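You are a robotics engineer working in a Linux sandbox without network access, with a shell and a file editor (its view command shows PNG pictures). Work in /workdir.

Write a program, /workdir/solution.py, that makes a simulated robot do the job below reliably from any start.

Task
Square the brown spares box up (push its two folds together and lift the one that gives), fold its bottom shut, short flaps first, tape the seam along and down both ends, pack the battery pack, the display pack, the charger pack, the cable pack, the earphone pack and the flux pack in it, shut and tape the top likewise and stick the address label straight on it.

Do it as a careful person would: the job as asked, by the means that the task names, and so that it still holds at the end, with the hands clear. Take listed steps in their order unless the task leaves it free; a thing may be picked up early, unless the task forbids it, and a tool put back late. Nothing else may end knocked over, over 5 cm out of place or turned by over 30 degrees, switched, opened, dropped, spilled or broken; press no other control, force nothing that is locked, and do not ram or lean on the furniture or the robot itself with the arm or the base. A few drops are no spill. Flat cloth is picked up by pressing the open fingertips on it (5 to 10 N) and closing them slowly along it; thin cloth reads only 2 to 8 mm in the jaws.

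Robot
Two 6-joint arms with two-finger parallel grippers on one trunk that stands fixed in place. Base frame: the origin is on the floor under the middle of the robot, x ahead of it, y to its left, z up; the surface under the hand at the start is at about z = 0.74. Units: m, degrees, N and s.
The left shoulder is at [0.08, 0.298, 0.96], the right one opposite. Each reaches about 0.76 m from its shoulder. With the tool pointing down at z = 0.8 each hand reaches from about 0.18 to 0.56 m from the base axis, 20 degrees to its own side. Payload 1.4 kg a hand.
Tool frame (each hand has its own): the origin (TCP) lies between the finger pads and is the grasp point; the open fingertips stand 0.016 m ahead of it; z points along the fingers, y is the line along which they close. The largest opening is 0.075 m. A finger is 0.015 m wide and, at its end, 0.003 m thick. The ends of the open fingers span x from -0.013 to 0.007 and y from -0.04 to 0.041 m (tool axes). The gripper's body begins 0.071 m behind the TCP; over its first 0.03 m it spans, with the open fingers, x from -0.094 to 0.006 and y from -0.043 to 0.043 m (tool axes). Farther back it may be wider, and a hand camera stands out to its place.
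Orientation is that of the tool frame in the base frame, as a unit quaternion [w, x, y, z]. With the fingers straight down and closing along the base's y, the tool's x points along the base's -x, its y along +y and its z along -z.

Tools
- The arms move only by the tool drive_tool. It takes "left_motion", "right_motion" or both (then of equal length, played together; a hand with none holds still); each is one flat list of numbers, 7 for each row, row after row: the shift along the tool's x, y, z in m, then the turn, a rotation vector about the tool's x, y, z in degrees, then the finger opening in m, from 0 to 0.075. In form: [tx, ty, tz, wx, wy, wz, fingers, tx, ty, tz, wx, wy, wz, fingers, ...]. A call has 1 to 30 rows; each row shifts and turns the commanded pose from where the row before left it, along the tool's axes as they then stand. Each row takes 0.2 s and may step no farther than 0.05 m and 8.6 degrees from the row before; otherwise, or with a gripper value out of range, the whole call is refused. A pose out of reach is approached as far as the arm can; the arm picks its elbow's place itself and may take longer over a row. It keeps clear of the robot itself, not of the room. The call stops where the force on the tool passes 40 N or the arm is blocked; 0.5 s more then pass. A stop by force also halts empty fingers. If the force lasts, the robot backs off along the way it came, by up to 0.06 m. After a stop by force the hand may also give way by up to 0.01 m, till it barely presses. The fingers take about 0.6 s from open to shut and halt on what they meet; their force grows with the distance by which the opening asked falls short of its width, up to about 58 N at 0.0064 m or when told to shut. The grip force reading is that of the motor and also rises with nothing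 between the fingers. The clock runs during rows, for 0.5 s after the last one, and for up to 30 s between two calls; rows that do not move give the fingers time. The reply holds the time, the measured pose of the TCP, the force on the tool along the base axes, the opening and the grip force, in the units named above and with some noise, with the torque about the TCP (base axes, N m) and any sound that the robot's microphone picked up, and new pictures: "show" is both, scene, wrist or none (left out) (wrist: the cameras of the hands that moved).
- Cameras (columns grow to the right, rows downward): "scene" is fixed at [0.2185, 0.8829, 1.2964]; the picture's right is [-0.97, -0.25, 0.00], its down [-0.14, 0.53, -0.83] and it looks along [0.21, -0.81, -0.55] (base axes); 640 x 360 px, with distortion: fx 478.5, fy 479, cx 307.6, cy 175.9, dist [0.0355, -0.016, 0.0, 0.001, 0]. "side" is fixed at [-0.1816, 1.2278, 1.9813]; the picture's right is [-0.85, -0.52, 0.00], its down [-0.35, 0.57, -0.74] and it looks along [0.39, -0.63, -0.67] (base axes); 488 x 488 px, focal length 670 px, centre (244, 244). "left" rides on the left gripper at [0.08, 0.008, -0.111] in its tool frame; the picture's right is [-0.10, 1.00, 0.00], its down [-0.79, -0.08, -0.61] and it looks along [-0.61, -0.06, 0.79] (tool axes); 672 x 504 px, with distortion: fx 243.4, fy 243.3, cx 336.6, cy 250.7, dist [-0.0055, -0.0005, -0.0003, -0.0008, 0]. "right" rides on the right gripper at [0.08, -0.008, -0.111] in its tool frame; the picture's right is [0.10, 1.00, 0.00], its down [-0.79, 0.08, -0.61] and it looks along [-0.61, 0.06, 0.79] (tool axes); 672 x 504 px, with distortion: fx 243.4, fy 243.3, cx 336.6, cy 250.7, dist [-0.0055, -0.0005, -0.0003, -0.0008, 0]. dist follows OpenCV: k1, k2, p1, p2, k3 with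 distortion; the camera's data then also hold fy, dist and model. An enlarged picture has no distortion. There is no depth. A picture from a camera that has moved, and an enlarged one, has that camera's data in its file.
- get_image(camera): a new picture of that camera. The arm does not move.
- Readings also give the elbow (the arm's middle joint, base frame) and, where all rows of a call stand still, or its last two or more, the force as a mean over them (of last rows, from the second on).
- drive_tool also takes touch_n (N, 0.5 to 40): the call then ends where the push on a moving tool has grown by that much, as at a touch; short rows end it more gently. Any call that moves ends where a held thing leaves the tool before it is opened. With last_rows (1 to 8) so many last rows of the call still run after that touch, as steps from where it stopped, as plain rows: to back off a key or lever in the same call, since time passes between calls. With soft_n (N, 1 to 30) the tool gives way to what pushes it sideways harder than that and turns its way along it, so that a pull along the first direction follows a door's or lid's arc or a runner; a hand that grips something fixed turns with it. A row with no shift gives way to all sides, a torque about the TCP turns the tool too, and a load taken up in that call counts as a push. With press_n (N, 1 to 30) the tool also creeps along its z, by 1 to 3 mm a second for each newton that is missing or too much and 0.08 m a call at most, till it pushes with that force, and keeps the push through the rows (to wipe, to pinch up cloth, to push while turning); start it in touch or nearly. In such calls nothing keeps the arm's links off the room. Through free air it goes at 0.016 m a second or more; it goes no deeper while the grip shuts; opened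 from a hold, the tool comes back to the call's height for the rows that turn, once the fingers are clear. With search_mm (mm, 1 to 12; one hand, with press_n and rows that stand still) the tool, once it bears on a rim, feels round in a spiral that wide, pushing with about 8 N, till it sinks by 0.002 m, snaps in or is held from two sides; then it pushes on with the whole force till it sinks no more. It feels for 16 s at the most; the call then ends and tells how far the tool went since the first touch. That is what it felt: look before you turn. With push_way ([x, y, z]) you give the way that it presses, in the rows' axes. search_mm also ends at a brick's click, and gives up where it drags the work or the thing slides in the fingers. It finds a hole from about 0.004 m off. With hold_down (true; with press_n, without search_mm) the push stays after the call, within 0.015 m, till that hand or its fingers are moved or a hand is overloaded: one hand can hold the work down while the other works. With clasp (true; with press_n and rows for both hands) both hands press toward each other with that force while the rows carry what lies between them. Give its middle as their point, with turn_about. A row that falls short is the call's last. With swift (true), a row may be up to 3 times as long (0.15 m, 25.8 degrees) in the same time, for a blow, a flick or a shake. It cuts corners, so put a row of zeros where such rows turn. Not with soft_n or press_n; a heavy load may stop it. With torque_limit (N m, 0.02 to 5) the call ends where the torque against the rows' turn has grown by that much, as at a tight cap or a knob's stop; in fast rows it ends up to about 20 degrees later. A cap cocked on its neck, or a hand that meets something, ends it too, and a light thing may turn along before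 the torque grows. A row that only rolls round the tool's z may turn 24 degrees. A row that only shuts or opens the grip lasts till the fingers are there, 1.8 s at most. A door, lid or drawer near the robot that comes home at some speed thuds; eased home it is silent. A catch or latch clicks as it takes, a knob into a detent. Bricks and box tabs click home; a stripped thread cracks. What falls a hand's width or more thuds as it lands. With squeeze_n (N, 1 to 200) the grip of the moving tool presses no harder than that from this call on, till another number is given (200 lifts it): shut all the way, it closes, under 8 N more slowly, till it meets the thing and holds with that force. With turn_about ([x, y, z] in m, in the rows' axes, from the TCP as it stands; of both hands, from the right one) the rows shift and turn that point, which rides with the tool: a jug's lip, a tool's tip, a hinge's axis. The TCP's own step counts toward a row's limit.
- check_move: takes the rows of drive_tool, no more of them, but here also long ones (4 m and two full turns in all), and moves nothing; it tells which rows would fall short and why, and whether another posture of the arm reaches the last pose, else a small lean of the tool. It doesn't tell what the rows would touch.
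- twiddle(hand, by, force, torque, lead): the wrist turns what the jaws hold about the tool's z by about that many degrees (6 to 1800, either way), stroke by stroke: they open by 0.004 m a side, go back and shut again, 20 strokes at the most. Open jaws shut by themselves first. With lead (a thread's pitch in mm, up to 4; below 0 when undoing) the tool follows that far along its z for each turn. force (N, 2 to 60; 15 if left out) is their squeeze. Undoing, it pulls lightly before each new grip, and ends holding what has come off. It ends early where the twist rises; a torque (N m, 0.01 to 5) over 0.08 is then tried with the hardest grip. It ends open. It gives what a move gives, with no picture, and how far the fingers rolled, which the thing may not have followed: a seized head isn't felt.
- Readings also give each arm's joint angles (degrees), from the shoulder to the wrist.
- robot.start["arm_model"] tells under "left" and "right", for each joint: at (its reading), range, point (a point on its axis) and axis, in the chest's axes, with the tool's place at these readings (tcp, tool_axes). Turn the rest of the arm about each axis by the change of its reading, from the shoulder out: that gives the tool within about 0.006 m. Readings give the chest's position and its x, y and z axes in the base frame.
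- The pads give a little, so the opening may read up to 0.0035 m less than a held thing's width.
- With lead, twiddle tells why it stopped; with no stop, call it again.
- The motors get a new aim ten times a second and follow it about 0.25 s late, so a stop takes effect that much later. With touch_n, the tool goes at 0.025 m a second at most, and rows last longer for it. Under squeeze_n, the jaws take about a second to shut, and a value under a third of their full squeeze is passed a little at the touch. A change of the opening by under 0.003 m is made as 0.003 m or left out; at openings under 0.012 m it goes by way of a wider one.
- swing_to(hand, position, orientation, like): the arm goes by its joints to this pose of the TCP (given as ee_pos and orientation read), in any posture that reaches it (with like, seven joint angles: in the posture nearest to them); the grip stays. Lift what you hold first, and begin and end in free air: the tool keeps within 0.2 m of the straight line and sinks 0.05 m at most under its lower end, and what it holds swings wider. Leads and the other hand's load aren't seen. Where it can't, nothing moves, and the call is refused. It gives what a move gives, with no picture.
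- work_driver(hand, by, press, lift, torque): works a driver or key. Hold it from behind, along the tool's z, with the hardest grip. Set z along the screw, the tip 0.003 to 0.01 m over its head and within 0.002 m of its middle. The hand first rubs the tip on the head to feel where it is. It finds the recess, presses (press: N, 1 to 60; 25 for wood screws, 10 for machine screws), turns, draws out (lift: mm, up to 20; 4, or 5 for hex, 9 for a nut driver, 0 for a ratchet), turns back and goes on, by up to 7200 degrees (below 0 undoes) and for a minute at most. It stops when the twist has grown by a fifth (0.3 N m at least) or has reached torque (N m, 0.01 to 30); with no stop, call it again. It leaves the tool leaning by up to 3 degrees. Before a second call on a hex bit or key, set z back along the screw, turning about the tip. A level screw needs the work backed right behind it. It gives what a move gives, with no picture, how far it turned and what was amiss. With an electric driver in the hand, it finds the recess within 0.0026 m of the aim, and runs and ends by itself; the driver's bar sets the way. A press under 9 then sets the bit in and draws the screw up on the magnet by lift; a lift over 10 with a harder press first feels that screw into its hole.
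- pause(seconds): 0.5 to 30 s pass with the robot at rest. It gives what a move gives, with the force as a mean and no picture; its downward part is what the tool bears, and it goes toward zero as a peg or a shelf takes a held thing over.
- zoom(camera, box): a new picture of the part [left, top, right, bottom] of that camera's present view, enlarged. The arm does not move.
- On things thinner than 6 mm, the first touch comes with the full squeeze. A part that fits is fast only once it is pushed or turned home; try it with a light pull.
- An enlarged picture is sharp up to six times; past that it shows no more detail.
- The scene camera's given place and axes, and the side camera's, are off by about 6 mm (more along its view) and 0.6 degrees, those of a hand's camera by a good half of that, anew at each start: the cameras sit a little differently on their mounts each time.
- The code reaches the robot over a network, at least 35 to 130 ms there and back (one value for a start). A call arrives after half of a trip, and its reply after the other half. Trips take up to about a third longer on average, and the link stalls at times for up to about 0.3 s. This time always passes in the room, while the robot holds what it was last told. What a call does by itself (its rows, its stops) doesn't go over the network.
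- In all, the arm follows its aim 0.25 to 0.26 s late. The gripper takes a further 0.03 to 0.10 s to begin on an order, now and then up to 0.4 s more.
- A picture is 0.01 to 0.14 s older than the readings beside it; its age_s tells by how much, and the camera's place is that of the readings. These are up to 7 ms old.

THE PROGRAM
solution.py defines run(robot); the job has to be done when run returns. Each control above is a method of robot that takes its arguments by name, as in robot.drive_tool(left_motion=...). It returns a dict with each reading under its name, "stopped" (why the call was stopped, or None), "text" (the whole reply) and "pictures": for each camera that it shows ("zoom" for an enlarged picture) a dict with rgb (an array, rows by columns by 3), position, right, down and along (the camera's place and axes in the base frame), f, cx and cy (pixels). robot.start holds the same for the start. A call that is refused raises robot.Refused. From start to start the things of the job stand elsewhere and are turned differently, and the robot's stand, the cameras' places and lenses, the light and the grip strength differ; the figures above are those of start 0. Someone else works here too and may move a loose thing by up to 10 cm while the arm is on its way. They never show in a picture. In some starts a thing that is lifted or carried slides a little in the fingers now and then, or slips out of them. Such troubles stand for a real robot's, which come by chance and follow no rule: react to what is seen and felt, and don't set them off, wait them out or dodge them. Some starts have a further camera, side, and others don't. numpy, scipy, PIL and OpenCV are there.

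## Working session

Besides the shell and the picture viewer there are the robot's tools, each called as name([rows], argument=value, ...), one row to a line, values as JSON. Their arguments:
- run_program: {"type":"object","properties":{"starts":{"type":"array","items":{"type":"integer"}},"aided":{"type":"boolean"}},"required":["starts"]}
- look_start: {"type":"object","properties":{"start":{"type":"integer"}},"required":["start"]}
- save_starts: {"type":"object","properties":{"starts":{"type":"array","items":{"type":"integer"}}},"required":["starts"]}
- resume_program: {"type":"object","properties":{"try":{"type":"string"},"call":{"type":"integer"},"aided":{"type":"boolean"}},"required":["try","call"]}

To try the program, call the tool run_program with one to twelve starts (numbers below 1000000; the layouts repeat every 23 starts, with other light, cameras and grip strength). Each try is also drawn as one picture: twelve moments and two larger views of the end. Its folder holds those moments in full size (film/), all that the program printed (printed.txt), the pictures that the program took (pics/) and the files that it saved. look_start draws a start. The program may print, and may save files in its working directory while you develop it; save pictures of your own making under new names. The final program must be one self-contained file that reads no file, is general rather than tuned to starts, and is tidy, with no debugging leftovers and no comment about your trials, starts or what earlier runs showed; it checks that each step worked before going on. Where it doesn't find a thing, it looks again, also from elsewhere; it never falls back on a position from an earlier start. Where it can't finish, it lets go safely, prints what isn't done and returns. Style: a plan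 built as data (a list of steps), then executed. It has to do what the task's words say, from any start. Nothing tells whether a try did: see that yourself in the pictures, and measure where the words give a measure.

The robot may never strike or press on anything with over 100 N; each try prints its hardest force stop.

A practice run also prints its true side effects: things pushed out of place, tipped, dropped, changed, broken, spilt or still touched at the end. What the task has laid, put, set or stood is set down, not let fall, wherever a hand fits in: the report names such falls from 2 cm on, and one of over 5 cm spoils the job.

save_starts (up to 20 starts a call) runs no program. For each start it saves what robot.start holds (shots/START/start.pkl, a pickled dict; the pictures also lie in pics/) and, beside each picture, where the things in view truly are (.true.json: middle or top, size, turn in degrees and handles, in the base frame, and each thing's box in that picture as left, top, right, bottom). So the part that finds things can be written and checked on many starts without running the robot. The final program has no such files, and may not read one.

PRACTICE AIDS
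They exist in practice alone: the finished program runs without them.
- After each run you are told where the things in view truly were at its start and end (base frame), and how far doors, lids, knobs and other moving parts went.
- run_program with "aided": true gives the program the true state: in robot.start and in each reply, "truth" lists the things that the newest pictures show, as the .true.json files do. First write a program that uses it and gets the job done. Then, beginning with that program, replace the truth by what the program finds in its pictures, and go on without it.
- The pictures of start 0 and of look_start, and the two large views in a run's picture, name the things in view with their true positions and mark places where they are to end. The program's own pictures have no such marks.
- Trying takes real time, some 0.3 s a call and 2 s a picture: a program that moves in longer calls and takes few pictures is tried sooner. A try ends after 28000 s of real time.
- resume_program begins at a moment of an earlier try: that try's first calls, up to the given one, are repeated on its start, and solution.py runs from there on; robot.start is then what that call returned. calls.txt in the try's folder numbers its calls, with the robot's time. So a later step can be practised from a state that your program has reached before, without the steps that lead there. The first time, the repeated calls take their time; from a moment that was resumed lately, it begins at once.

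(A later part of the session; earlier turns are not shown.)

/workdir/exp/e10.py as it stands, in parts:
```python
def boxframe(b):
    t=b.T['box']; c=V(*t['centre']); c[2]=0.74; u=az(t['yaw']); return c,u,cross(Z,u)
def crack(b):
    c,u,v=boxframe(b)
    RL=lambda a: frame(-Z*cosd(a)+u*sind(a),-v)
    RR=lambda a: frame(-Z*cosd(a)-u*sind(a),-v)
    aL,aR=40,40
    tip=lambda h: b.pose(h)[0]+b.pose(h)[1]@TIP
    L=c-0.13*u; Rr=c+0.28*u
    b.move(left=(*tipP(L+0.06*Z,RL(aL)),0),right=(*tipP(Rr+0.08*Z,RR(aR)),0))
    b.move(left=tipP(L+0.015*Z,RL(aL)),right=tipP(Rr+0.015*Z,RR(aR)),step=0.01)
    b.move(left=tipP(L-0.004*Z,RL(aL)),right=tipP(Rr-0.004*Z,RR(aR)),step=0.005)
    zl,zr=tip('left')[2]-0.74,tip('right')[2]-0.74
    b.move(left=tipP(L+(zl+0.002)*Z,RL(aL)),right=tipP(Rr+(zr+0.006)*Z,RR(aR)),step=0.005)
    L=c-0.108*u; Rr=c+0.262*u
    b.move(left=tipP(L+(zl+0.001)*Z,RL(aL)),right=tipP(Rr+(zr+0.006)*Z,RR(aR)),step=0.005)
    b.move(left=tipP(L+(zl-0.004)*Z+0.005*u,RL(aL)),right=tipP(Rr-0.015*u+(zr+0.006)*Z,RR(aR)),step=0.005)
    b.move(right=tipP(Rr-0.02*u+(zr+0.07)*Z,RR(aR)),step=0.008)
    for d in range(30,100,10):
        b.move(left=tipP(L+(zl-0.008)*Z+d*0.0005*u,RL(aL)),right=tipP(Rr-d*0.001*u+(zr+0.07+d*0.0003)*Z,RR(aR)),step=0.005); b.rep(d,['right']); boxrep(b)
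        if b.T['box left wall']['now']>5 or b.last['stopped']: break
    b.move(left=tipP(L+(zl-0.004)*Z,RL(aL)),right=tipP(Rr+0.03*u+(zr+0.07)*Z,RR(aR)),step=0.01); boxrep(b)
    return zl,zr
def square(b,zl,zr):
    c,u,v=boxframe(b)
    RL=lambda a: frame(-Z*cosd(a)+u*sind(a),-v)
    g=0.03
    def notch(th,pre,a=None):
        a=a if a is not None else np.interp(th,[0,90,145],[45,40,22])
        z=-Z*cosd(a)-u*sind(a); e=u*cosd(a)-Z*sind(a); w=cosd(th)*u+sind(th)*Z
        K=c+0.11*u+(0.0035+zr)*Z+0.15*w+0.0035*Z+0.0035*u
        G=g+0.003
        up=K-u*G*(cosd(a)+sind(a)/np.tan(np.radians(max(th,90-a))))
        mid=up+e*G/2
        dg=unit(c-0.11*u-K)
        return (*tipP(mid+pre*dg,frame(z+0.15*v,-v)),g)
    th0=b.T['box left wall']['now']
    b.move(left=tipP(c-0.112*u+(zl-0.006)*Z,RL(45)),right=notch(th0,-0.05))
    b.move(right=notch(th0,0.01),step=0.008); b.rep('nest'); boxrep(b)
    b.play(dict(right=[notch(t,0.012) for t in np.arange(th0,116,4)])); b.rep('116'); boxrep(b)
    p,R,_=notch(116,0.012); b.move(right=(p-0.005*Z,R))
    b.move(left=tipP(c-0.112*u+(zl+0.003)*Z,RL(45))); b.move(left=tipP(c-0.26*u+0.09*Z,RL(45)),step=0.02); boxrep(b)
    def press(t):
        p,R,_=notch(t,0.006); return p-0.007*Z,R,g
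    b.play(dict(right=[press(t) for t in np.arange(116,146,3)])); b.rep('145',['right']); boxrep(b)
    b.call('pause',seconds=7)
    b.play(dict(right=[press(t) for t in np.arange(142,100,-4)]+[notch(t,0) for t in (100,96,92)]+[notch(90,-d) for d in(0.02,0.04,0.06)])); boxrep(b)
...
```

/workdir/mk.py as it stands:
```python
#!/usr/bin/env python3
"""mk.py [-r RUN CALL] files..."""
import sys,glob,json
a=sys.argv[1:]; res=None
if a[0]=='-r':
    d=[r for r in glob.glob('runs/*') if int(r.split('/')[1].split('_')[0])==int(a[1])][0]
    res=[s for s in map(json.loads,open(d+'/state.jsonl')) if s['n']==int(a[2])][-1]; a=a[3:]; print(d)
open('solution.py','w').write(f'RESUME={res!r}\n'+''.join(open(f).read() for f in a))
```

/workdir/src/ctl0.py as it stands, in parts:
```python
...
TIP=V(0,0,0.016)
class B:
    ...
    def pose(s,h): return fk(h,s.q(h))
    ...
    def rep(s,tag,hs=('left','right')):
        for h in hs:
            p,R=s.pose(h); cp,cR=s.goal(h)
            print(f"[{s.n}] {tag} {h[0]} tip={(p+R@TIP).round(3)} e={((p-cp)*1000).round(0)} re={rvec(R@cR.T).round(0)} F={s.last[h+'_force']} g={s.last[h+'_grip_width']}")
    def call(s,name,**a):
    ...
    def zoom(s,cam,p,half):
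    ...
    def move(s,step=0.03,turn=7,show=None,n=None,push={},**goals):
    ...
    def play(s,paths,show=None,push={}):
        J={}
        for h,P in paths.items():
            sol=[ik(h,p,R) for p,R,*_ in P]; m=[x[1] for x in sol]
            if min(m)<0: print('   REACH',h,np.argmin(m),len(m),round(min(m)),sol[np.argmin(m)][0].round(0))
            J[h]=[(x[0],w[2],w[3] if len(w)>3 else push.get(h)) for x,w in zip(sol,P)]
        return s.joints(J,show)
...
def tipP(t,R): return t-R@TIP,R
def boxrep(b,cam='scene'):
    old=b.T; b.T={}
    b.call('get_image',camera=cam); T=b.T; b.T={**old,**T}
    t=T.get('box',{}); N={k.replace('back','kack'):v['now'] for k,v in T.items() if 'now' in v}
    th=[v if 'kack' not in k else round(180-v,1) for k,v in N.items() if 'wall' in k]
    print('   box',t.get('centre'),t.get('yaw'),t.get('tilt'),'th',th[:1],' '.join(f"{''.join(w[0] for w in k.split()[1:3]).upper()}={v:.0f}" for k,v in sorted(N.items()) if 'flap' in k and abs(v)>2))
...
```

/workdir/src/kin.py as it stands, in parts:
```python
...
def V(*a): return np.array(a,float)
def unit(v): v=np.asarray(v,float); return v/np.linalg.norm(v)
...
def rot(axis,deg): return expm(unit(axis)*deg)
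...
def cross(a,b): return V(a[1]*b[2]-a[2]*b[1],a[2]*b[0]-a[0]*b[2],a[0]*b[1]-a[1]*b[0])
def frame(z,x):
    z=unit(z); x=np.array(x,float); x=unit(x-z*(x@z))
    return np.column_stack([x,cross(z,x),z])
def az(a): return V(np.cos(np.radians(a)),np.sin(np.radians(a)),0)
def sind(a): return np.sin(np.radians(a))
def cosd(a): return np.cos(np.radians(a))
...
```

run_program(starts=[12,16], aided=true)

```text
start 12: the program ran to its end; ended at 148 s after 161 calls; force stops 0; side effects: none; picture: runs/021_start12/film.png
truly, at the start (base frame, m): brown spares box middle [0.317, 0.166, 0.742], turned -85.0 degrees; battery pack middle [0.385, 0.516, 0.751], turned 157.0 degrees; brown spares box inside top [0.275, 0.163, 0.818], turned -85.0 degrees; display pack middle [0.605, 0.454, 0.752], turned -148.0 degrees; charger pack middle [0.411, 0.372, 0.758], turned 83.0 degrees; cable pack middle [0.555, 0.154, 0.754], turned -22.0 degrees; earphone pack middle [0.569, 0.302, 0.755], turned 152.0 degrees; flux pack middle [0.527, 0.069, 0.756], turned 2.0 degrees; address label middle [0.509, -0.354, 0.815], turned -93.0 degrees; brown spares box left bottom flap middle [0.232, 0.194, 0.748], turned to 0.0 degrees (shut 90.0, open 0.0); brown spares box left wall middle [0.314, 0.201, 0.748], turned to 2.0 degrees (shut 90.0, open 0.0); brown spares box front bottom flap middle [0.231, 0.159, 0.742], turned to 0.0 degrees (shut 90.0, open 0.0); brown spares box left top flap middle [0.396, 0.209, 0.748], turned to 0.0 degrees (shut 90.0, open 0.0); label feeder middle [0.535, -0.355, 0.777], turned -93.0 degrees; brown spares box front top flap middle [0.403, 0.174, 0.742], turned to 0.0 degrees (shut 90.0, open 0.0); red tape gun middle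 [0.489, -0.195, 0.769], turned 7.0 degrees
truly, at the end (base frame, m): brown spares box middle [0.325, 0.04, 0.742], turned -84.0 degrees; battery pack middle [0.385, 0.516, 0.751], turned 157.0 degrees; brown spares box inside top [0.283, 0.035, 0.819], turned -84.0 degrees; display pack middle [0.605, 0.454, 0.752], turned -148.0 degrees; charger pack middle [0.411, 0.372, 0.758], turned 83.0 degrees; cable pack middle [0.555, 0.154, 0.754], turned -22.0 degrees; earphone pack middle [0.569, 0.302, 0.755], turned 152.0 degrees; flux pack middle [0.527, 0.069, 0.756], turned 2.0 degrees; address label middle [0.509, -0.354, 0.815], turned -93.0 degrees; brown spares box back wall middle [0.34, -0.109, 0.751], turned to 178.0 degrees (shut 90.0, open 0.0); brown spares box left wall middle [0.321, 0.075, 0.748], turned to 2.0 degrees (shut 90.0, open 0.0); brown spares box back top flap middle [0.426, -0.1, 0.751], turned to 0.3 degrees (shut 90.0, open 0.0); brown spares box back bottom flap middle [0.255, -0.118, 0.751], turned to 0.4 degrees (shut 90.0, open 0.0); brown spares box left bottom flap middle [0.239, 0.066, 0.748], turned to 0.3 degrees (shut 90.0, open 0.0); brown spares box left top flap middle [0.403, 0.083, 0.748], turned to 0.4 degrees (shut 90.0, open 0.0); brown spares box front bottom flap middle [0.239, 0.031, 0.742], turned to -0.0 degrees (shut 90.0, open 0.0)
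truly, parts that move: brown spares box left bottom flap turns from 90 (shut) to 0 (open) degrees: 0 at the start, 0 to 0.3 on the way, 0.3 at the end; brown spares box left wall turns from 90 (shut) to 0 (open) degrees: 2 at the start, 2 to 13.3 on the way, 2 at the end; brown spares box front bottom flap turns from 90 (shut) to 0 (open) degrees: 0 at the start, 0 to 0.1 on the way, -0 at the end; brown spares box left top flap turns from 90 (shut) to 0 (open) degrees: 0 at the start, 0 to 0.4 on the way, 0.4 at the end; brown spares box front top flap turns from 90 (shut) to 0 (open) degrees: 0 at the start, 0 to 0.3 on the way, 0 at the end; brown spares box right wall turns from 90 (shut) to 0 (open) degrees: 2 at the start, 2 to 13.3 on the way, 2 at the end; brown spares box right bottom flap turns from 90 (shut) to 0 (open) degrees: -0 at the start, -0.1 to 0.1 on the way, 0 at the end; brown spares box right top flap turns from 90 (shut) to 0 (open) degrees: -0 at the start, -0.1 to 0.1 on the way, 0 at the end
aL=40 aR=40 h=4 got 1.4 6.4 zl=3 zr=4 [(15, 8, 2.0, 5), (18, 11, 11.2, 1)]
aL=40 aR=40 h=6 got 5.3 8.2 zl=2 zr=4 [(24, 1, 2.0, 0), (27, 0, 2.0, 0)]
aL=40 aR=40 h=8 got 5.7 8.3 zl=2 zr=4 [(24, 1, 2.0, 0), (27, 1, 2.0, 0)]
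aL=40 aR=40 h=10 got 9.7 16.4 zl=2 zr=6 [(24, 1, 2.0, 0), (27, 1, 2.0, 0)]
aL=40 aR=0 h=3 got 3.1 3.3 zl=2 zr=0 [(18, 14, 2.0, 4), (21, 16, 13.0, 0)]
aL=25 aR=25 h=8 got 7.9 9.6 zl=1 zr=3 [(24, 1, 2.0, 4), (27, 0, 2.0, 5)]
aL=25 aR=0 h=3 got 2.8 3.0 zl=2 zr=0 [(21, 17, 2.0, 5), (24, 19, 13.3, 0)]

start 16: the program ran to its end; ended at 151 s after 169 calls; force stops 0; side effects: none; picture: runs/021_start16/film.png
truly, at the start (base frame, m): brown spares box middle [0.34, 0.038, 0.742], turned -90.0 degrees; battery pack middle [0.419, 0.266, 0.751], turned -164.0 degrees; brown spares box inside top [0.298, 0.038, 0.818], turned -90.0 degrees; display pack middle [0.363, 0.381, 0.752], turned -40.0 degrees; charger pack middle [0.622, 0.206, 0.758], turned -156.0 degrees; cable pack middle [0.57, 0.333, 0.754], turned -157.0 degrees; earphone pack middle [0.513, 0.203, 0.755], turned 99.0 degrees; flux pack middle [0.326, 0.277, 0.756], turned -9.0 degrees; address label middle [0.569, -0.453, 0.815], turned -94.0 degrees; brown spares box back bottom flap middle [0.254, -0.113, 0.751], turned to 0.0 degrees (shut 90.0, open 0.0); brown spares box left wall middle [0.339, 0.073, 0.748], turned to 2.0 degrees (shut 90.0, open 0.0); brown spares box front bottom flap middle [0.253, 0.037, 0.742], turned to 0.0 degrees (shut 90.0, open 0.0); brown spares box back wall middle [0.341, -0.112, 0.751], turned to 178.0 degrees (shut 90.0, open 0.0); brown spares box left bottom flap middle [0.257, 0.072, 0.748], turned to 0.0 degrees (shut 90.0, open 0.0); brown spares box left top flap middle [0.422, 0.074, 0.748], turned to 0.0 degrees (shut 90.0, open 0.0); brown spares box front top flap middle [0.426, 0.039, 0.742], turned to 0.0 degrees (shut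 90.0, open 0.0)
truly, at the end (base frame, m): brown spares box middle [0.318, -0.084, 0.742], turned -90.0 degrees; battery pack middle [0.419, 0.266, 0.751], turned -164.0 degrees; brown spares box inside top [0.276, -0.083, 0.818], turned -90.0 degrees; display pack middle [0.363, 0.381, 0.752], turned -40.0 degrees; charger pack middle [0.622, 0.206, 0.758], turned -156.0 degrees; cable pack middle [0.57, 0.333, 0.754], turned -157.0 degrees; earphone pack middle [0.513, 0.203, 0.755], turned 99.0 degrees; flux pack middle [0.326, 0.277, 0.756], turned -9.0 degrees; address label middle [0.569, -0.453, 0.815], turned -94.0 degrees; brown spares box back wall middle [0.317, -0.234, 0.751], turned to 178.0 degrees (shut 90.0, open 0.0); brown spares box left wall middle [0.318, -0.049, 0.748], turned to 2.0 degrees (shut 90.0, open 0.0); brown spares box back top flap middle [0.403, -0.234, 0.751], turned to 0.2 degrees (shut 90.0, open 0.0); brown spares box back bottom flap middle [0.23, -0.233, 0.751], turned to 0.2 degrees (shut 90.0, open 0.0); brown spares box left bottom flap middle [0.236, -0.048, 0.748], turned to 0.2 degrees (shut 90.0, open 0.0); brown spares box left top flap middle [0.401, -0.049, 0.748], turned to 0.1 degrees (shut 90.0, open 0.0); brown spares box front bottom flap middle [0.232, -0.083, 0.742], turned to 0.1 degrees (shut 90.0, open 0.0)
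truly, parts that move: brown spares box back bottom flap turns from 90 (shut) to 0 (open) degrees: 0 at the start, 0 to 0.2 on the way, 0.2 at the end; brown spares box left wall turns from 90 (shut) to 0 (open) degrees: 2 at the start, 2 to 13.3 on the way, 2 at the end; brown spares box front bottom flap turns from 90 (shut) to 0 (open) degrees: 0 at the start, 0 to 0.1 on the way, 0.1 at the end; brown spares box back wall turns from 90 (shut) to 0 (open) degrees: 178 at the start, 166.7 to 178 on the way, 178 at the end; brown spares box left bottom flap turns from 90 (shut) to 0 (open) degrees: 0 at the start, 0 to 0.2 on the way, 0.2 at the end; brown spares box left top flap turns from 90 (shut) to 0 (open) degrees: 0 at the start, 0 to 0.1 on the way, 0.1 at the end; brown spares box front top flap turns from 90 (shut) to 0 (open) degrees: 0 at the start, 0 to 0.7 on the way, 0.3 at the end; brown spares box back top flap turns from 90 (shut) to 0 (open) degrees: 0 at the start, 0 to 0.2 on the way, 0.2 at the end
aL=40 aR=40 h=4 got 2.7 9.1 zl=-1 zr=5 [(24, 1, 2.0, 0), (27, 0, 2.0, 0)]
aL=40 aR=40 h=6 got 6.1 17.0 zl=-1 zr=12 [(24, 1, 2.0, 2), (27, 2, 2.0, 3)]
aL=40 aR=40 h=8 got 5.9 18.9 zl=-1 zr=18 [(24, 1, 2.0, 3), (27, 1, 2.0, 3)]
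aL=40 aR=40 h=10 got 9.4 20.1 zl=-0 zr=15 [(24, 3, 2.0, 0), (27, 1, 2.0, 0)]
aL=40 aR=0 h=3 got 2.6 4.8 zl=0 zr=-1 [(24, 17, 2.0, 4), (27, 21, 13.3, 0)]
aL=25 aR=25 h=8 got 9.5 15.6 zl=-0 zr=4 [(24, 1, 2.0, 0), (27, 2, 2.0, 0)]
aL=25 aR=0 h=3 got 2.3 3.5 zl=1 zr=-1 [(24, 19, 2.0, 4), (27, 21, 13.2, 0)]
```

```bash
cd /workdir && python3 - <<'E'
s=open('exp/e10.py').read()
a=s.index('def crack'); e=s.index('def square')
s=s[:a]+'''def crack(b,aL=35):
    c,u,v=boxframe(b)
    RL=frame(-Z*cosd(aL)+u*sind(aL),-v); RR=frame(-Z+0.05*v,-v)
    tip=lambda h: b.pose(h)[0]+b.pose(h)[1]@TIP
    L=c-0.125*u; Rr=c+0.278*u
    b.move(left=(*tipP(L+0.08*Z,RL),0),right=(*tipP(Rr+0.08*Z,RR),0))
    b.move(left=tipP(L+0.015*Z,RL),right=tipP(Rr+0.015*Z,RR),step=0.015)
    b.move(left=tipP(L-0.002*Z,RL),right=tipP(Rr-0.002*Z,RR),step=0.005)
    zl,zr=tip('left')[2]-0.74,tip('right')[2]-0.74
    b.move(left=tipP(L+(zl+0.001)*Z,RL),right=tipP(Rr+(zr+0.003)*Z,RR),step=0.005)
    L=c-0.112*u+zl*Z; Rr=c+0.264*u+(zr+0.003)*Z
    b.move(left=tipP(L+0.001*Z,RL),right=tipP(Rr,RR),step=0.005)
    def sq(F,z,n,d=0):
        b.move(n=n,left=tipP(L,RL),right=tipP(Rr+z*Z-d*u,RR),push=dict(left=(TIP,F*u-(4+0.3*F)*Z),right=(TIP,-F*u+(0.4+F*-z/0.37)*Z)))
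    sq(6,0,2); sq(6,0.03,4)
    for F in (15,24,30,36):
        sq(F,0.03,3); b.rep(F,['right']); boxrep(b)
    sq(18,0.03,2); sq(8,0.07,5,0.017); boxrep(b)
    sq(0,0.06,3,-0.02); boxrep(b)
    return zl,zr
'''+s[e:]
s=s.replace("    th0=b.T['box left wall']['now']\n","    th0=b.T['box left wall']['now']\n    if th0<10: return\n")
open('exp/e10.py','w').write(s)
E
./mk.py src/kin.py src/ctl0.py exp/e10.py
```

```text
(no output)
```

run_program(starts=[12], aided=true)

```text
start 12: the program ran to its end; ended at 22 s after 20 calls; force stops 0; side effects: so carton is still touched; picture: runs/022_start12/film.png
truly, at the start (base frame, m): brown spares box middle [0.317, 0.166, 0.742], turned -85.0 degrees; battery pack middle [0.385, 0.516, 0.751], turned 157.0 degrees; brown spares box inside top [0.275, 0.163, 0.818], turned -85.0 degrees; display pack middle [0.605, 0.454, 0.752], turned -148.0 degrees; charger pack middle [0.411, 0.372, 0.758], turned 83.0 degrees; cable pack middle [0.555, 0.154, 0.754], turned -22.0 degrees; earphone pack middle [0.569, 0.302, 0.755], turned 152.0 degrees; flux pack middle [0.527, 0.069, 0.756], turned 2.0 degrees; address label middle [0.509, -0.354, 0.815], turned -93.0 degrees; brown spares box left bottom flap middle [0.232, 0.194, 0.748], turned to 0.0 degrees (shut 90.0, open 0.0); brown spares box left wall middle [0.314, 0.201, 0.748], turned to 2.0 degrees (shut 90.0, open 0.0); brown spares box front bottom flap middle [0.231, 0.159, 0.742], turned to 0.0 degrees (shut 90.0, open 0.0); brown spares box left top flap middle [0.396, 0.209, 0.748], turned to 0.0 degrees (shut 90.0, open 0.0); label feeder middle [0.535, -0.355, 0.777], turned -93.0 degrees; brown spares box front top flap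 middle [0.403, 0.174, 0.742], turned to 0.0 degrees (shut 90.0, open 0.0); red tape gun middle [0.489, -0.195, 0.769], turned 7.0 degrees
truly, at the end (base frame, m): brown spares box middle [0.318, 0.168, 0.742], turned -85.0 degrees; battery pack middle [0.385, 0.516, 0.751], turned 157.0 degrees; brown spares box inside top [0.277, 0.164, 0.819], turned -85.0 degrees; display pack middle [0.605, 0.454, 0.752], turned -148.0 degrees; charger pack middle [0.411, 0.372, 0.758], turned 83.0 degrees; cable pack middle [0.555, 0.154, 0.754], turned -22.0 degrees; earphone pack middle [0.569, 0.302, 0.755], turned 152.0 degrees; flux pack middle [0.527, 0.069, 0.756], turned 2.0 degrees; address label middle [0.509, -0.354, 0.815], turned -93.0 degrees; brown spares box left wall middle [0.315, 0.203, 0.751], turned to 3.5 degrees (shut 90.0, open 0.0); brown spares box right wall middle [0.336, -0.016, 0.746], turned to 3.5 degrees (shut 90.0, open 0.0); brown spares box left bottom flap middle [0.233, 0.195, 0.751], turned to -0.0 degrees (shut 90.0, open 0.0); brown spares box left top flap middle [0.397, 0.211, 0.75], turned to -0.0 degrees (shut 90.0, open 0.0); brown spares box right bottom flap middle [0.254, -0.024, 0.747], turned to -0.1 degrees (shut 90.0, open 0.0); brown spares box back wall middle [0.333, 0.019, 0.755], turned to 176.5 degrees (shut 90.0, open 0.0); brown spares box front bottom flap middle [0.232, 0.16, 0.742], turned to 0.2 degrees (shut 90.0, open 0.0)
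truly, parts that move: brown spares box left bottom flap turns from 90 (shut) to 0 (open) degrees: 0 at the start, 0 to 0 on the way, -0 at the end; brown spares box left wall turns from 90 (shut) to 0 (open) degrees: 2 at the start, 2 to 27.4 on the way, 3.5 at the end; brown spares box front bottom flap turns from 90 (shut) to 0 (open) degrees: 0 at the start, 0 to 0.2 on the way, 0.2 at the end; brown spares box left top flap turns from 90 (shut) to 0 (open) degrees: 0 at the start, 0 to 0 on the way, -0 at the end; brown spares box front top flap turns from 90 (shut) to 0 (open) degrees: 0 at the start, 0 to 0 on the way, 0 at the end; brown spares box right wall turns from 90 (shut) to 0 (open) degrees: 2 at the start, 2 to 27.4 on the way, 3.5 at the end; brown spares box right bottom flap turns from 90 (shut) to 0 (open) degrees: -0 at the start, -0.1 to -0 on the way, -0.1 at the end; brown spares box back wall turns from 90 (shut) to 0 (open) degrees: 178 at the start, 152.6 to 178 on the way, 176.5 at the end
[8] 15 r tip=[ 0.341 -0.089  0.773] e=[ 1.  7. -1.] re=[ 2. -0. -0.] F=[5.6, -11.3, -0.9] g=0.0
   box [0.318, 0.168, 0.749] -84.0 4 th [2.0] 
[10] 24 r tip=[ 0.341 -0.085  0.773] e=[ 1. 11. -1.] re=[ 3.  0. -0.] F=[2.8, -17.5, -0.3] g=0.0
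   box [0.318, 0.168, 0.742] -84.0 0 th [12.1] 
[12] 30 r tip=[ 0.341 -0.083  0.774] e=[ 1. 13. -0.] re=[ 3.  0. -0.] F=[3.0, -24.1, 1.8] g=0.0
   box [0.318, 0.168, 0.742] -84.0 0 th [12.2] 
   TEXT ['stopped in row 3 (right hand): the arm was blocked; the commanded pose is now the measured one']
   STOP stopped in row 3 (right hand): the arm was blocked; the commanded pose is now the measured one
[14] 36 r tip=[ 0.341 -0.089  0.775] e=[0. 0. 0.] re=[0. 0. 0.] F=[-0.4, -1.6, -0.5] g=0.0
   box [0.318, 0.169, 0.745] -85.0 2 th [9.1] 
   box [0.317, 0.169, 0.742] -85.0 0 th [27.4] 
   box [0.318, 0.168, 0.742] -85.0 0 th [3.5]
```

```bash
cd /workdir
python3 - <<'E'
s=open('exp/e10.py').read()
s=s.replace("(15,24,30,36)","(15,28)").replace("    sq(18,0.03,2); sq(8,0.07,5,0.017); boxrep(b)\n    sq(0,0.06,3,-0.02); boxrep(b)\n",
"""    sq(15,0.03,2); sq(8,0.06,4,0.010); sq(4,0.09,4,0.03); boxrep(b)
    b.move(left=tipP(L,RL),right=tipP(Rr+0.1*Z+0.03*u,RR),step=0.015); boxrep(b)
""")
open('exp/e10.py','w').write(s)
E
./mk.py src/kin.py src/ctl0.py exp/e10.py
```

```text
(no output)
```

run_program(starts=[12], aided=true)

```text
start 12: the program ran to its end; ended at 20 s after 17 calls; force stops 0; side effects: none; picture: runs/023_start12/film.png
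truly, at the start (base frame, m): brown spares box middle [0.317, 0.166, 0.742], turned -85.0 degrees; battery pack middle [0.385, 0.516, 0.751], turned 157.0 degrees; brown spares box inside top [0.275, 0.163, 0.818], turned -85.0 degrees; display pack middle [0.605, 0.454, 0.752], turned -148.0 degrees; charger pack middle [0.411, 0.372, 0.758], turned 83.0 degrees; cable pack middle [0.555, 0.154, 0.754], turned -22.0 degrees; earphone pack middle [0.569, 0.302, 0.755], turned 152.0 degrees; flux pack middle [0.527, 0.069, 0.756], turned 2.0 degrees; address label middle [0.509, -0.354, 0.815], turned -93.0 degrees; brown spares box left bottom flap middle [0.232, 0.194, 0.748], turned to 0.0 degrees (shut 90.0, open 0.0); brown spares box left wall middle [0.314, 0.201, 0.748], turned to 2.0 degrees (shut 90.0, open 0.0); brown spares box front bottom flap middle [0.231, 0.159, 0.742], turned to 0.0 degrees (shut 90.0, open 0.0); brown spares box left top flap middle [0.396, 0.209, 0.748], turned to 0.0 degrees (shut 90.0, open 0.0); label feeder middle [0.535, -0.355, 0.777], turned -93.0 degrees; brown spares box front top flap middle [0.403, 0.174, 0.742], turned to 0.0 degrees (shut 90.0, open 0.0); red tape gun middle [0.489, -0.195, 0.769], turned 7.0 degrees
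truly, at the end (base frame, m): brown spares box middle [0.315, 0.167, 0.742], turned -85.0 degrees; battery pack middle [0.385, 0.516, 0.751], turned 157.0 degrees; brown spares box inside top [0.273, 0.164, 0.819], turned -85.0 degrees; display pack middle [0.605, 0.454, 0.752], turned -148.0 degrees; charger pack middle [0.411, 0.372, 0.758], turned 83.0 degrees; cable pack middle [0.555, 0.154, 0.754], turned -22.0 degrees; earphone pack middle [0.569, 0.302, 0.755], turned 152.0 degrees; flux pack middle [0.527, 0.069, 0.756], turned 2.0 degrees; address label middle [0.509, -0.354, 0.815], turned -93.0 degrees; brown spares box left wall middle [0.312, 0.202, 0.748], turned to 2.0 degrees (shut 90.0, open 0.0); brown spares box left top flap middle [0.394, 0.209, 0.748], turned to 0.1 degrees (shut 90.0, open 0.0); brown spares box left bottom flap middle [0.23, 0.195, 0.748], turned to 0.1 degrees (shut 90.0, open 0.0); brown spares box front top flap middle [0.401, 0.174, 0.742], turned to 0.0 degrees (shut 90.0, open 0.0); brown spares box front bottom flap middle [0.229, 0.16, 0.742], turned to -0.1 degrees (shut 90.0, open 0.0); brown spares box right wall middle [0.33, -0.017, 0.744], turned to 2.0 degrees (shut 90.0, open 0.0); brown spares box right top flap middle [0.413, -0.01, 0.744], turned to 0.2 degrees (shut 90.0, open 0.0)
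truly, parts that move: brown spares box left bottom flap turns from 90 (shut) to 0 (open) degrees: 0 at the start, 0 to 0.1 on the way, 0.1 at the end; brown spares box left wall turns from 90 (shut) to 0 (open) degrees: 2 at the start, 2 to 12.8 on the way, 2 at the end; brown spares box front bottom flap turns from 90 (shut) to 0 (open) degrees: 0 at the start, -0.1 to 0 on the way, -0.1 at the end; brown spares box left top flap turns from 90 (shut) to 0 (open) degrees: 0 at the start, 0 to 0.1 on the way, 0.1 at the end; brown spares box front top flap turns from 90 (shut) to 0 (open) degrees: 0 at the start, 0 to 0 on the way, 0 at the end; brown spares box right wall turns from 90 (shut) to 0 (open) degrees: 2 at the start, 2 to 12.8 on the way, 2 at the end; brown spares box right bottom flap turns from 90 (shut) to 0 (open) degrees: -0 at the start, -0 to -0 on the way, -0 at the end; brown spares box back wall turns from 90 (shut) to 0 (open) degrees: 178 at the start, 167.2 to 178 on the way, 171.1 at the end
[8] 15 r tip=[ 0.344 -0.088  0.773] e=[ 3.  8. -1.] re=[ 2. -1. -0.] F=[4.7, -8.9, -1.1] g=0.0
   box [0.317, 0.169, 0.749] -84.0 4 th [2.0] 
[10] 28 r tip=[ 0.344 -0.082  0.775] e=[ 4. 14.  1.] re=[ 3. -1. -0.] F=[4.7, -20.5, 1.3] g=0.0
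   box [0.318, 0.169, 0.742] -84.0 0 th [12.7] 
   box [0.315, 0.17, 0.761] -85.0 10 th [8.9] 
   box [0.315, 0.167, 0.742] -85.0 0 th [2.0]
```

```bash
cd /workdir && python3 - <<'E'
s=open('exp/e10.py').read()
a=s.index("    sq(15,0.03,2); sq(8"); e=s.index("    return zl,zr")
s=s[:a]+"""    def arc(ths,Fs,out=0):
        P=[(*tipP(Rr+0.15*((cosd(t)-1)*u+(sind(t)-0.035)*Z)+out*u,RR),0,(TIP,-F*(u*cosd(t*0.4)+Z*sind(t*0.4)))) for t,F in zip(ths,Fs)]
        Q=[(*tipP(L,RL),0,(TIP,F*u-7*Z)) for F in Fs]
        b.play(dict(left=Q,right=P))
    ths=np.arange(14,96,4.); arc(ths,np.interp(ths,[14,25,60,95],[22,12,6,5])); b.rep('arc'); boxrep(b)
    b.call('pause',seconds=2)
    ths=np.arange(90,30,-6.); arc(ths,np.interp(ths,[30,60,90],[-6,0,2])); boxrep(b)
    arc([34],[0],0.06); boxrep(b)
"""+s[e:]
open('exp/e10.py','w').write(s)
E
./mk.py src/kin.py src/ctl0.py exp/e10.py
```

```text
(no output)
```

run_program(starts=[12], aided=true)

```text
start 12: the program ran to its end; ended at 54 s after 32 calls; force stops 0; side effects: none; picture: runs/024_start12/film.png
truly, at the start (base frame, m): brown spares box middle [0.317, 0.166, 0.742], turned -85.0 degrees; battery pack middle [0.385, 0.516, 0.751], turned 157.0 degrees; brown spares box inside top [0.275, 0.163, 0.818], turned -85.0 degrees; display pack middle [0.605, 0.454, 0.752], turned -148.0 degrees; charger pack middle [0.411, 0.372, 0.758], turned 83.0 degrees; cable pack middle [0.555, 0.154, 0.754], turned -22.0 degrees; earphone pack middle [0.569, 0.302, 0.755], turned 152.0 degrees; flux pack middle [0.527, 0.069, 0.756], turned 2.0 degrees; address label middle [0.509, -0.354, 0.815], turned -93.0 degrees; brown spares box left bottom flap middle [0.232, 0.194, 0.748], turned to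 0.0 degrees (shut 90.0, open 0.0); brown spares box left wall middle [0.314, 0.201, 0.748], turned to 2.0 degrees (shut 90.0, open 0.0); brown spares box front bottom flap middle [0.231, 0.159, 0.742], turned to 0.0 degrees (shut 90.0, open 0.0); brown spares box left top flap middle [0.396, 0.209, 0.748], turned to 0.0 degrees (shut 90.0, open 0.0); label feeder middle [0.535, -0.355, 0.777], turned -93.0 degrees; brown spares box front top flap middle [0.403, 0.174, 0.742], turned to 0.0 degrees (shut 90.0, open 0.0); red tape gun middle [0.489, -0.195, 0.769], turned 7.0 degrees
truly, at the end (base frame, m): brown spares box middle [0.314, 0.164, 0.742], turned -87.0 degrees; battery pack middle [0.385, 0.516, 0.751], turned 157.0 degrees; brown spares box inside top [0.272, 0.162, 0.818], turned -87.0 degrees; display pack middle [0.605, 0.454, 0.752], turned -148.0 degrees; charger pack middle [0.412, 0.375, 0.758], turned 83.0 degrees; cable pack middle [0.555, 0.154, 0.754], turned -22.0 degrees; earphone pack middle [0.569, 0.302, 0.755], turned 152.0 degrees; flux pack middle [0.527, 0.069, 0.756], turned 2.0 degrees; address label middle [0.509, -0.354, 0.815], turned -93.0 degrees; brown spares box right wall middle [0.32, 0.056, 0.819], turned to 92.2 degrees (shut 90.0, open 0.0); brown spares box right top flap middle [0.402, 0.06, 0.819], turned to -0.0 degrees (shut 90.0, open 0.0); brown spares box right bottom flap middle [0.238, 0.051, 0.819], turned to -0.0 degrees (shut 90.0, open 0.0); brown spares box left wall middle [0.308, 0.279, 0.819], turned to 92.2 degrees (shut 90.0, open 0.0); brown spares box back wall middle [0.314, 0.17, 0.895], turned to 87.8 degrees (shut 90.0, open 0.0); brown spares box left bottom flap middle [0.225, 0.274, 0.819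], turned to -0.0 degrees (shut 90.0, open 0.0); brown spares box left top flap middle [0.39, 0.283, 0.819], turned to 1.3 degrees (shut 90.0, open 0.0)
truly, parts that move: brown spares box left bottom flap turns from 90 (shut) to 0 (open) degrees: 0 at the start, 0 to 0 on the way, -0 at the end; brown spares box left wall turns from 90 (shut) to 0 (open) degrees: 2 at the start, 2 to 135 on the way, 92.2 at the end; brown spares box front bottom flap turns from 90 (shut) to 0 (open) degrees: 0 at the start, 0 to 0.3 on the way, 0.3 at the end; brown spares box left top flap turns from 90 (shut) to 0 (open) degrees: 0 at the start, 0 to 5.7 on the way, 1.3 at the end; brown spares box front top flap turns from 90 (shut) to 0 (open) degrees: 0 at the start, 0 to 0.1 on the way, 0.1 at the end; brown spares box right wall turns from 90 (shut) to 0 (open) degrees: 2 at the start, 2 to 135 on the way, 92.2 at the end; brown spares box right bottom flap turns from 90 (shut) to 0 (open) degrees: -0 at the start, -0 to -0 on the way, -0 at the end; brown spares box back wall turns from 90 (shut) to 0 (open) degrees: 178 at the start, 45 to 178 on the way, 87.8 at the end
[8] 15 r tip=[ 0.341 -0.089  0.772] e=[ 1.  7. -2.] re=[ 1. -0. -0.] F=[4.4, -8.9, -1.2] g=0.0
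   box [0.318, 0.168, 0.749] -84.0 4 th [2.0] 
[10] 28 r tip=[ 0.34  -0.084  0.773] e=[ 0. 13. -0.] re=[ 3. -0. -0.] F=[4.0, -21.0, 1.1] g=0.0
   box [0.318, 0.168, 0.742] -84.0 0 th [12.4] 
[12] arc l tip=[0.309 0.278 0.742] e=[ 2.  1. -0.] re=[ 0. -0.  0.] F=[-2.4, 2.5, 5.5] g=0.0
[12] arc r tip=[0.325 0.071 0.882] e=[-1.  7. -6.] re=[ 1.  0. -0.] F=[-4.8, -9.2, -1.1] g=0.0
   box [0.317, 0.166, 0.743] -85.0 1 th [100.0] LT=5
   box [0.316, 0.166, 0.742] -85.0 0 th [45.1] 
   box [0.316, 0.166, 0.742] -85.0 0 th [45.1] 
[20] nest l tip=[0.309 0.281 0.743] e=[3. 4. 7.] re=[-0. -1. -0.] F=[-1.8, 0.3, 7.1] g=0.0
[20] nest r tip=[ 0.337 -0.018  0.851] e=[ 5. -8. 11.] re=[ 1.  1. -2.] F=[-3.4, -12.2, 8.9] g=0.029
   box [0.317, 0.17, 0.742] -84.0 0 th [48.3] 
[22] 116 l tip=[0.309 0.281 0.744] e=[2. 4. 7.] re=[-0. -1.  0.] F=[-1.3, 0.7, 6.0] g=0.0
[22] 116 r tip=[0.319 0.122 0.874] e=[-0. -5.  5.] re=[-0.  0. -0.] F=[-2.9, -6.6, 2.2] g=0.0298
   box [0.319, 0.157, 0.748] -86.0 3 th [122.5] LT=6
   box [0.318, 0.155, 0.742] -87.0 0 th [126.7] 
[28] 145 r tip=[0.322 0.184 0.85 ] e=[ 7.  8. 29.] re=[ 4. -1. -0.] F=[-2.7, -8.0, 5.6] g=0.0297
   box [0.322, 0.192, 0.742] -87.0 0 th [135.0] 
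   box [0.314, 0.164, 0.742] -87.0 0 th [92.3]
```

```bash
cd /workdir && cat > exp/e12.py <<'E'
def boxframe(b):
    t=b.T['box']; c=V(*t['centre']); c[2]=0.74; u=az(t['yaw']); return c,u,cross(Z,u)
def run(robot):
    b=B(robot); c,u,v=boxframe(b)
    D=frame(-Z+0.3*v,-v)
    b.move(right=(*tipP(c+0.2*Z+0.05*u,D),0.07),left=tipP(V(0.33,0.36,0.93),D))
    b.move(right=tipP(c+0.149*Z,D),step=0.015); b.rep('press',['right'])
    b.move(right=tipP(V(0.39,0.03,0.889),D),step=0.015); b.rep('drag',['right'])
    b.move(right=tipP(V(0.39,0.03,0.94),D),step=0.015); boxrep(b)
    c,u,v=boxframe(b)
    def H(s,roll):
        z=s*u*cosd(28)+unit(-Z*25+v*12)*sind(28)
        return rot(z,-s*roll)@frame(z,-Z)
    m=c+0.0785*Z-0.0*v
    def both(m,gap,roll,F=0,**k):
        b.move(left=(*tipP(m-(0.1135+gap)*u,H(1,roll)),0),right=(*tipP(m+(0.1135+gap)*u,H(-1,roll)),0),push=dict(left=(TIP,F*u),right=(TIP,-F*u)),**k)
    b.move(right=(*tipP(c+0.2*Z+0.17*u,D),0))
    both(m+0.06*Z,0.04,-50); both(m,0.02,-50,step=0.02); both(m,0,-50,step=0.005); both(m,0,-50,7,n=3); b.rep('clasp'); boxrep(b)
    both(m+0.07*Z,0,-50,7,step=0.01); boxrep(b)
    for r in (-20,10,40,55): both(m+0.07*Z,0,r,7,turn=5); boxrep(b)
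    b.rep('turned')
E
./mk.py -r 24 32 src/kin.py src/ctl0.py exp/e12.py
```

```text
runs/024_start12
```

resume_program(try="024_start12", call=32, aided=true)

```text
start 12: the program crashed; ended at 63 s after 7 calls; force stops 0; side effects: none; picture: runs/025_start12/film.png
truly, at the start (base frame, m): brown spares box middle [0.317, 0.166, 0.742], turned -85.0 degrees; battery pack middle [0.385, 0.516, 0.751], turned 157.0 degrees; brown spares box inside top [0.275, 0.163, 0.818], turned -85.0 degrees; display pack middle [0.605, 0.454, 0.752], turned -148.0 degrees; charger pack middle [0.411, 0.372, 0.758], turned 83.0 degrees; cable pack middle [0.555, 0.154, 0.754], turned -22.0 degrees; earphone pack middle [0.569, 0.302, 0.755], turned 152.0 degrees; flux pack middle [0.527, 0.069, 0.756], turned 2.0 degrees; address label middle [0.509, -0.354, 0.815], turned -93.0 degrees; brown spares box left bottom flap middle [0.232, 0.194, 0.748], turned to 0.0 degrees (shut 90.0, open 0.0); brown spares box left wall middle [0.314, 0.201, 0.748], turned to 2.0 degrees (shut 90.0, open 0.0); brown spares box front bottom flap middle [0.231, 0.159, 0.742], turned to 0.0 degrees (shut 90.0, open 0.0); brown spares box left top flap middle [0.396, 0.209, 0.748], turned to 0.0 degrees (shut 90.0, open 0.0); label feeder middle [0.535, -0.355, 0.777], turned -93.0 degrees; brown spares box front top flap middle [0.403, 0.174, 0.742], turned to 0.0 degrees (shut 90.0, open 0.0); red tape gun middle [0.489, -0.195, 0.769], turned 7.0 degrees
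truly, at the end (base frame, m): brown spares box middle [0.346, 0.18, 0.742], turned -86.0 degrees; battery pack middle [0.385, 0.516, 0.751], turned 157.0 degrees; brown spares box inside top [0.304, 0.177, 0.818], turned -86.0 degrees; display pack middle [0.605, 0.454, 0.752], turned -148.0 degrees; charger pack middle [0.412, 0.375, 0.758], turned 83.0 degrees; cable pack middle [0.555, 0.154, 0.754], turned -22.0 degrees; earphone pack middle [0.569, 0.302, 0.755], turned 152.0 degrees; flux pack middle [0.527, 0.069, 0.756], turned 2.0 degrees; address label middle [0.509, -0.354, 0.815], turned -93.0 degrees; brown spares box back wall middle [0.352, 0.105, 0.875], turned to 120.0 degrees (shut 90.0, open 0.0); brown spares box back bottom flap middle [0.266, 0.099, 0.875], turned to -0.0 degrees (shut 90.0, open 0.0); brown spares box right wall middle [0.358, 0.031, 0.808], turned to 60.0 degrees (shut 90.0, open 0.0); brown spares box back top flap middle [0.438, 0.112, 0.876], turned to -1.2 degrees (shut 90.0, open 0.0); brown spares box right bottom flap middle [0.275, 0.025, 0.808], turned to -0.0 degrees (shut 90.0, open 0.0); brown spares box right top flap middle [0.44, 0.037, 0.808], turned to -0.0 degrees (shut 90.0, open 0.0); brown spares box left wall middle [0.341, 0.254, 0.81], turned to 60.0 degrees (shut 90.0, open 0.0)
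truly, parts that move: brown spares box left bottom flap turns from 90 (shut) to 0 (open) degrees: 0 at the start, 0 to 0 on the way, -0 at the end; brown spares box left wall turns from 90 (shut) to 0 (open) degrees: 2 at the start, 2 to 135 on the way, 60 at the end; brown spares box front bottom flap turns from 90 (shut) to 0 (open) degrees: 0 at the start, 0 to 0.3 on the way, 0.3 at the end; brown spares box left top flap turns from 90 (shut) to 0 (open) degrees: 0 at the start, 0 to 5.7 on the way, 1.3 at the end; brown spares box front top flap turns from 90 (shut) to 0 (open) degrees: 0 at the start, 0 to 0.1 on the way, 0.1 at the end; brown spares box right wall turns from 90 (shut) to 0 (open) degrees: 2 at the start, 2 to 135 on the way, 60 at the end; brown spares box right bottom flap turns from 90 (shut) to 0 (open) degrees: -0 at the start, -0 to -0 on the way, -0 at the end; brown spares box back wall turns from 90 (shut) to 0 (open) degrees: 178 at the start, 45 to 178 on the way, 120 at the end
   REACH right 4 5 -13 [ 62.  64.  24.  83. 104.  58.]
[34] press r tip=[0.312 0.155 0.902] e=[ 4.  1. 17.] re=[ 2. -2. -0.] F=[-0.8, -2.1, 3.4] g=0.0698
[35] drag r tip=[0.389 0.03  0.883] e=[-0. -0. -6.] re=[-0.  1. -0.] F=[6.6, 5.2, -0.4] g=0.0698
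   box [0.346, 0.18, 0.742] -86.0 0 th [60.0] 
   REACH left 17 19 -57 [ -40.   18.  126.   70.   32. -175.]
Traceback (most recent call last):
  File "solution.py", line 195, in run
    both(m+0.06*Z,0.04,-50); both(m,0.02,-50,step=0.02); both(m,0,-50,step=0.005); both(m,0,-50,7,n=3); b.rep('clasp'); boxrep(b)
    ~~~~^^^^^^^^^^^^^^^^^^^
  File "solution.py", line 193, in both
    b.move(left=(*tipP(m-(0.1135+gap)*u,H(1,roll)),0),right=(*tipP(m+(0.1135+gap)*u,H(-1,roll)),0),push=dict(left=(TIP,F*u),right=(TIP,-F*u)),**k)
    ~~~~~~^^^^^^^^^^^^^^^^^^^^^^^^^^^^^^^^^^^^^^^^^^^^^^^^^^^^^^^^^^^^^^^^^^^^^^^^^^^^^^^^^^^^^^^^^^^^^^^^^^^^^^^^^^^^^^^^^^^^^^^^^^^^^^^^^^^^^^^^
  File "solution.py", line 108, in move
    return s.play(paths,show,push)
           ~~~~~~^^^^^^^^^^^^^^^^^
  File "solution.py", line 115, in play
    return s.joints(J,show)
           ~~~~~~~~^^^^^^^^
  File "solution.py", line 131, in joints
    return s.send(A,show,**kw)
           ~~~~~~^^^^^^^^^^^^^
  File "solution.py", line 150, in send
    s.call('drive_tool',**a)
    ~~~~~~^^^^^^^^^^^^^^^^^^
  File "solution.py", line 79, in call
    s.n+=1; r=getattr(s.r,name)(**a); s.note(r)
              ~~~~~~~~~~~~~~~~~^^^^^
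Refused: row 23 steps farther than a row can; nothing moved
```

```bash
cd /workdir && cat > exp/e12.py <<'E'
def boxframe(b):
    t=b.T['box']; c=V(*t['centre']); c[2]=0.74; u=az(t['yaw']); return c,u,cross(Z,u)
def run(robot):
    b=B(robot); c,u,v=boxframe(b)
    def H(s): return frame(s*u*0.75-0.62*Z+0.3*v,-v)
    m=c+0.0785*Z-0.033*v
    def both(m,gap,F=0,**k):
        b.move(left=(*tipP(m-(0.1135+gap)*u,H(1)),0),right=(*tipP(m+(0.1135+gap)*u,H(-1)),0),push=dict(left=(TIP,F*u),right=(TIP,-F*u)),**k)
    both(m+0.03*Z,0.04); both(m,0.012,step=0.02); both(m,0,step=0.005); both(m,0,4,n=3); b.rep('clasp'); boxrep(b)
    for z in(0.03,0.06,0.09,0.12): both(m+z*Z,0,4,step=0.01); boxrep(b)
    b.rep('up'); b.zoom('side',m+0.1*Z,0.3)
    both(m+0.12*Z,0,2,n=3); boxrep(b);both(m+0.12*Z,0,0.5,n=3); boxrep(b)
E
./mk.py -r 24 32 src/kin.py src/ctl0.py exp/e12.py
```

```text
runs/024_start12
```

resume_program(try="024_start12", call=32, aided=true)

```text
start 12: the program ran to its end; ended at 68 s after 18 calls; force stops 0; side effects: so carton left bottom is still touched; so carton right bottom is still touched; picture: runs/026_start12/film.png
truly, at the start (base frame, m): brown spares box middle [0.317, 0.166, 0.742], turned -85.0 degrees; battery pack middle [0.385, 0.516, 0.751], turned 157.0 degrees; brown spares box inside top [0.275, 0.163, 0.818], turned -85.0 degrees; display pack middle [0.605, 0.454, 0.752], turned -148.0 degrees; charger pack middle [0.411, 0.372, 0.758], turned 83.0 degrees; cable pack middle [0.555, 0.154, 0.754], turned -22.0 degrees; earphone pack middle [0.569, 0.302, 0.755], turned 152.0 degrees; flux pack middle [0.527, 0.069, 0.756], turned 2.0 degrees; address label middle [0.509, -0.354, 0.815], turned -93.0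 degrees; brown spares box left bottom flap middle [0.232, 0.194, 0.748], turned to 0.0 degrees (shut 90.0, open 0.0); brown spares box left wall middle [0.314, 0.201, 0.748], turned to 2.0 degrees (shut 90.0, open 0.0); brown spares box front bottom flap middle [0.231, 0.159, 0.742], turned to 0.0 degrees (shut 90.0, open 0.0); brown spares box left top flap middle [0.396, 0.209, 0.748], turned to 0.0 degrees (shut 90.0, open 0.0); label feeder middle [0.535, -0.355, 0.777], turned -93.0 degrees; brown spares box front top flap middle [0.403, 0.174, 0.742], turned to 0.0 degrees (shut 90.0, open 0.0); red tape gun middle [0.489, -0.195, 0.769], turned 7.0 degrees
truly, at the end (base frame, m): brown spares box middle [0.197, 0.163, 0.859], turned -80.0 degrees; battery pack middle [0.385, 0.516, 0.751], turned 157.0 degrees; brown spares box inside top [0.271, 0.177, 0.904], turned -80.0 degrees; display pack middle [0.605, 0.454, 0.752], turned -148.0 degrees; charger pack middle [0.412, 0.375, 0.758], turned 83.0 degrees; cable pack middle [0.555, 0.154, 0.754], turned -22.0 degrees; earphone pack middle [0.569, 0.302, 0.755], turned 152.0 degrees; flux pack middle [0.527, 0.069, 0.756], turned 2.0 degrees; address label middle [0.509, -0.354, 0.815], turned -93.0 degrees; brown spares box right bottom flap middle [0.289, 0.053, 0.945], turned to 1.1 degrees (shut 90.0, open 0.0); brown spares box left bottom flap middle [0.251, 0.272, 0.943], turned to 1.2 degrees (shut 90.0, open 0.0); brown spares box right wall middle [0.293, 0.052, 0.862], turned to 79.1 degrees (shut 90.0, open 0.0); brown spares box left wall middle [0.254, 0.273, 0.861], turned to 79.1 degrees (shut 90.0, open 0.0); brown spares box back bottom flap middle [0.347, 0.162, 0.951], turned to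 -0.0 degrees (shut 90.0, open 0.0); brown spares box front bottom flap middle [0.194, 0.163, 0.945], turned to 1.2 degrees (shut 90.0, open 0.0); brown spares box back wall middle [0.35, 0.162, 0.865], turned to 100.9 degrees (shut 90.0, open 0.0)
truly, parts that move: brown spares box left bottom flap turns from 90 (shut) to 0 (open) degrees: 0 at the start, 0 to 1.2 on the way, 1.2 at the end; brown spares box left wall turns from 90 (shut) to 0 (open) degrees: 2 at the start, 2 to 92.3 on the way, 79.1 at the end; brown spares box front bottom flap turns from 90 (shut) to 0 (open) degrees: 0 at the start, 0 to 1.2 on the way, 1.2 at the end; brown spares box left top flap turns from 90 (shut) to 0 (open) degrees: 0 at the start, 0 to 1.3 on the way, 1.3 at the end; brown spares box front top flap turns from 90 (shut) to 0 (open) degrees: 0 at the start, 0 to 0 on the way, 0 at the end; brown spares box right wall turns from 90 (shut) to 0 (open) degrees: 92.3 at the start, 79.1 to 92.3 on the way, 79.1 at the end; brown spares box right top flap turns from 90 (shut) to 0 (open) degrees: -0 at the start, -0 to -0 on the way, -0 at the end; brown spares box right bottom flap turns from 90 (shut) to 0 (open) degrees: -0 at the start, -0 to 1.1 on the way, 1.1 at the end
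[36] clasp l tip=[0.277 0.278 0.82 ] e=[2. 3. 1.] re=[ 1. -0.  0.] F=[-2.4, 4.5, 0.3] g=0.0
[36] clasp r tip=[0.287 0.047 0.816] e=[ 0. -2. -2.] re=[-0.  0. -0.] F=[-1.8, -8.3, 2.2] g=0.0
   box [0.315, 0.165, 0.742] -88.0 0 th [90.0] 
   box [0.299, 0.168, 0.765] -87.0 10 th [87.0] 
   box [0.281, 0.169, 0.791] -88.0 23 th [86.0] 
   box [0.254, 0.169, 0.823] -87.0 41 th [84.4] 
   box [0.2, 0.167, 0.886] -86.0 85 th [83.1] 
[45] up l tip=[0.275 0.276 0.939] e=[-0.  0.  1.] re=[ 0. -0. -0.] F=[0.6, 5.3, -2.5] g=0.0
[45] up r tip=[0.284 0.045 0.93 ] e=[-3. -4. -9.] re=[-1.  1. -0.] F=[-0.9, -4.1, -4.0] g=0.0
   box [0.198, 0.163, 0.86] -80.0 88 th [79.8] 
   box [0.197, 0.163, 0.859] -80.0 88 th [79.1]
```

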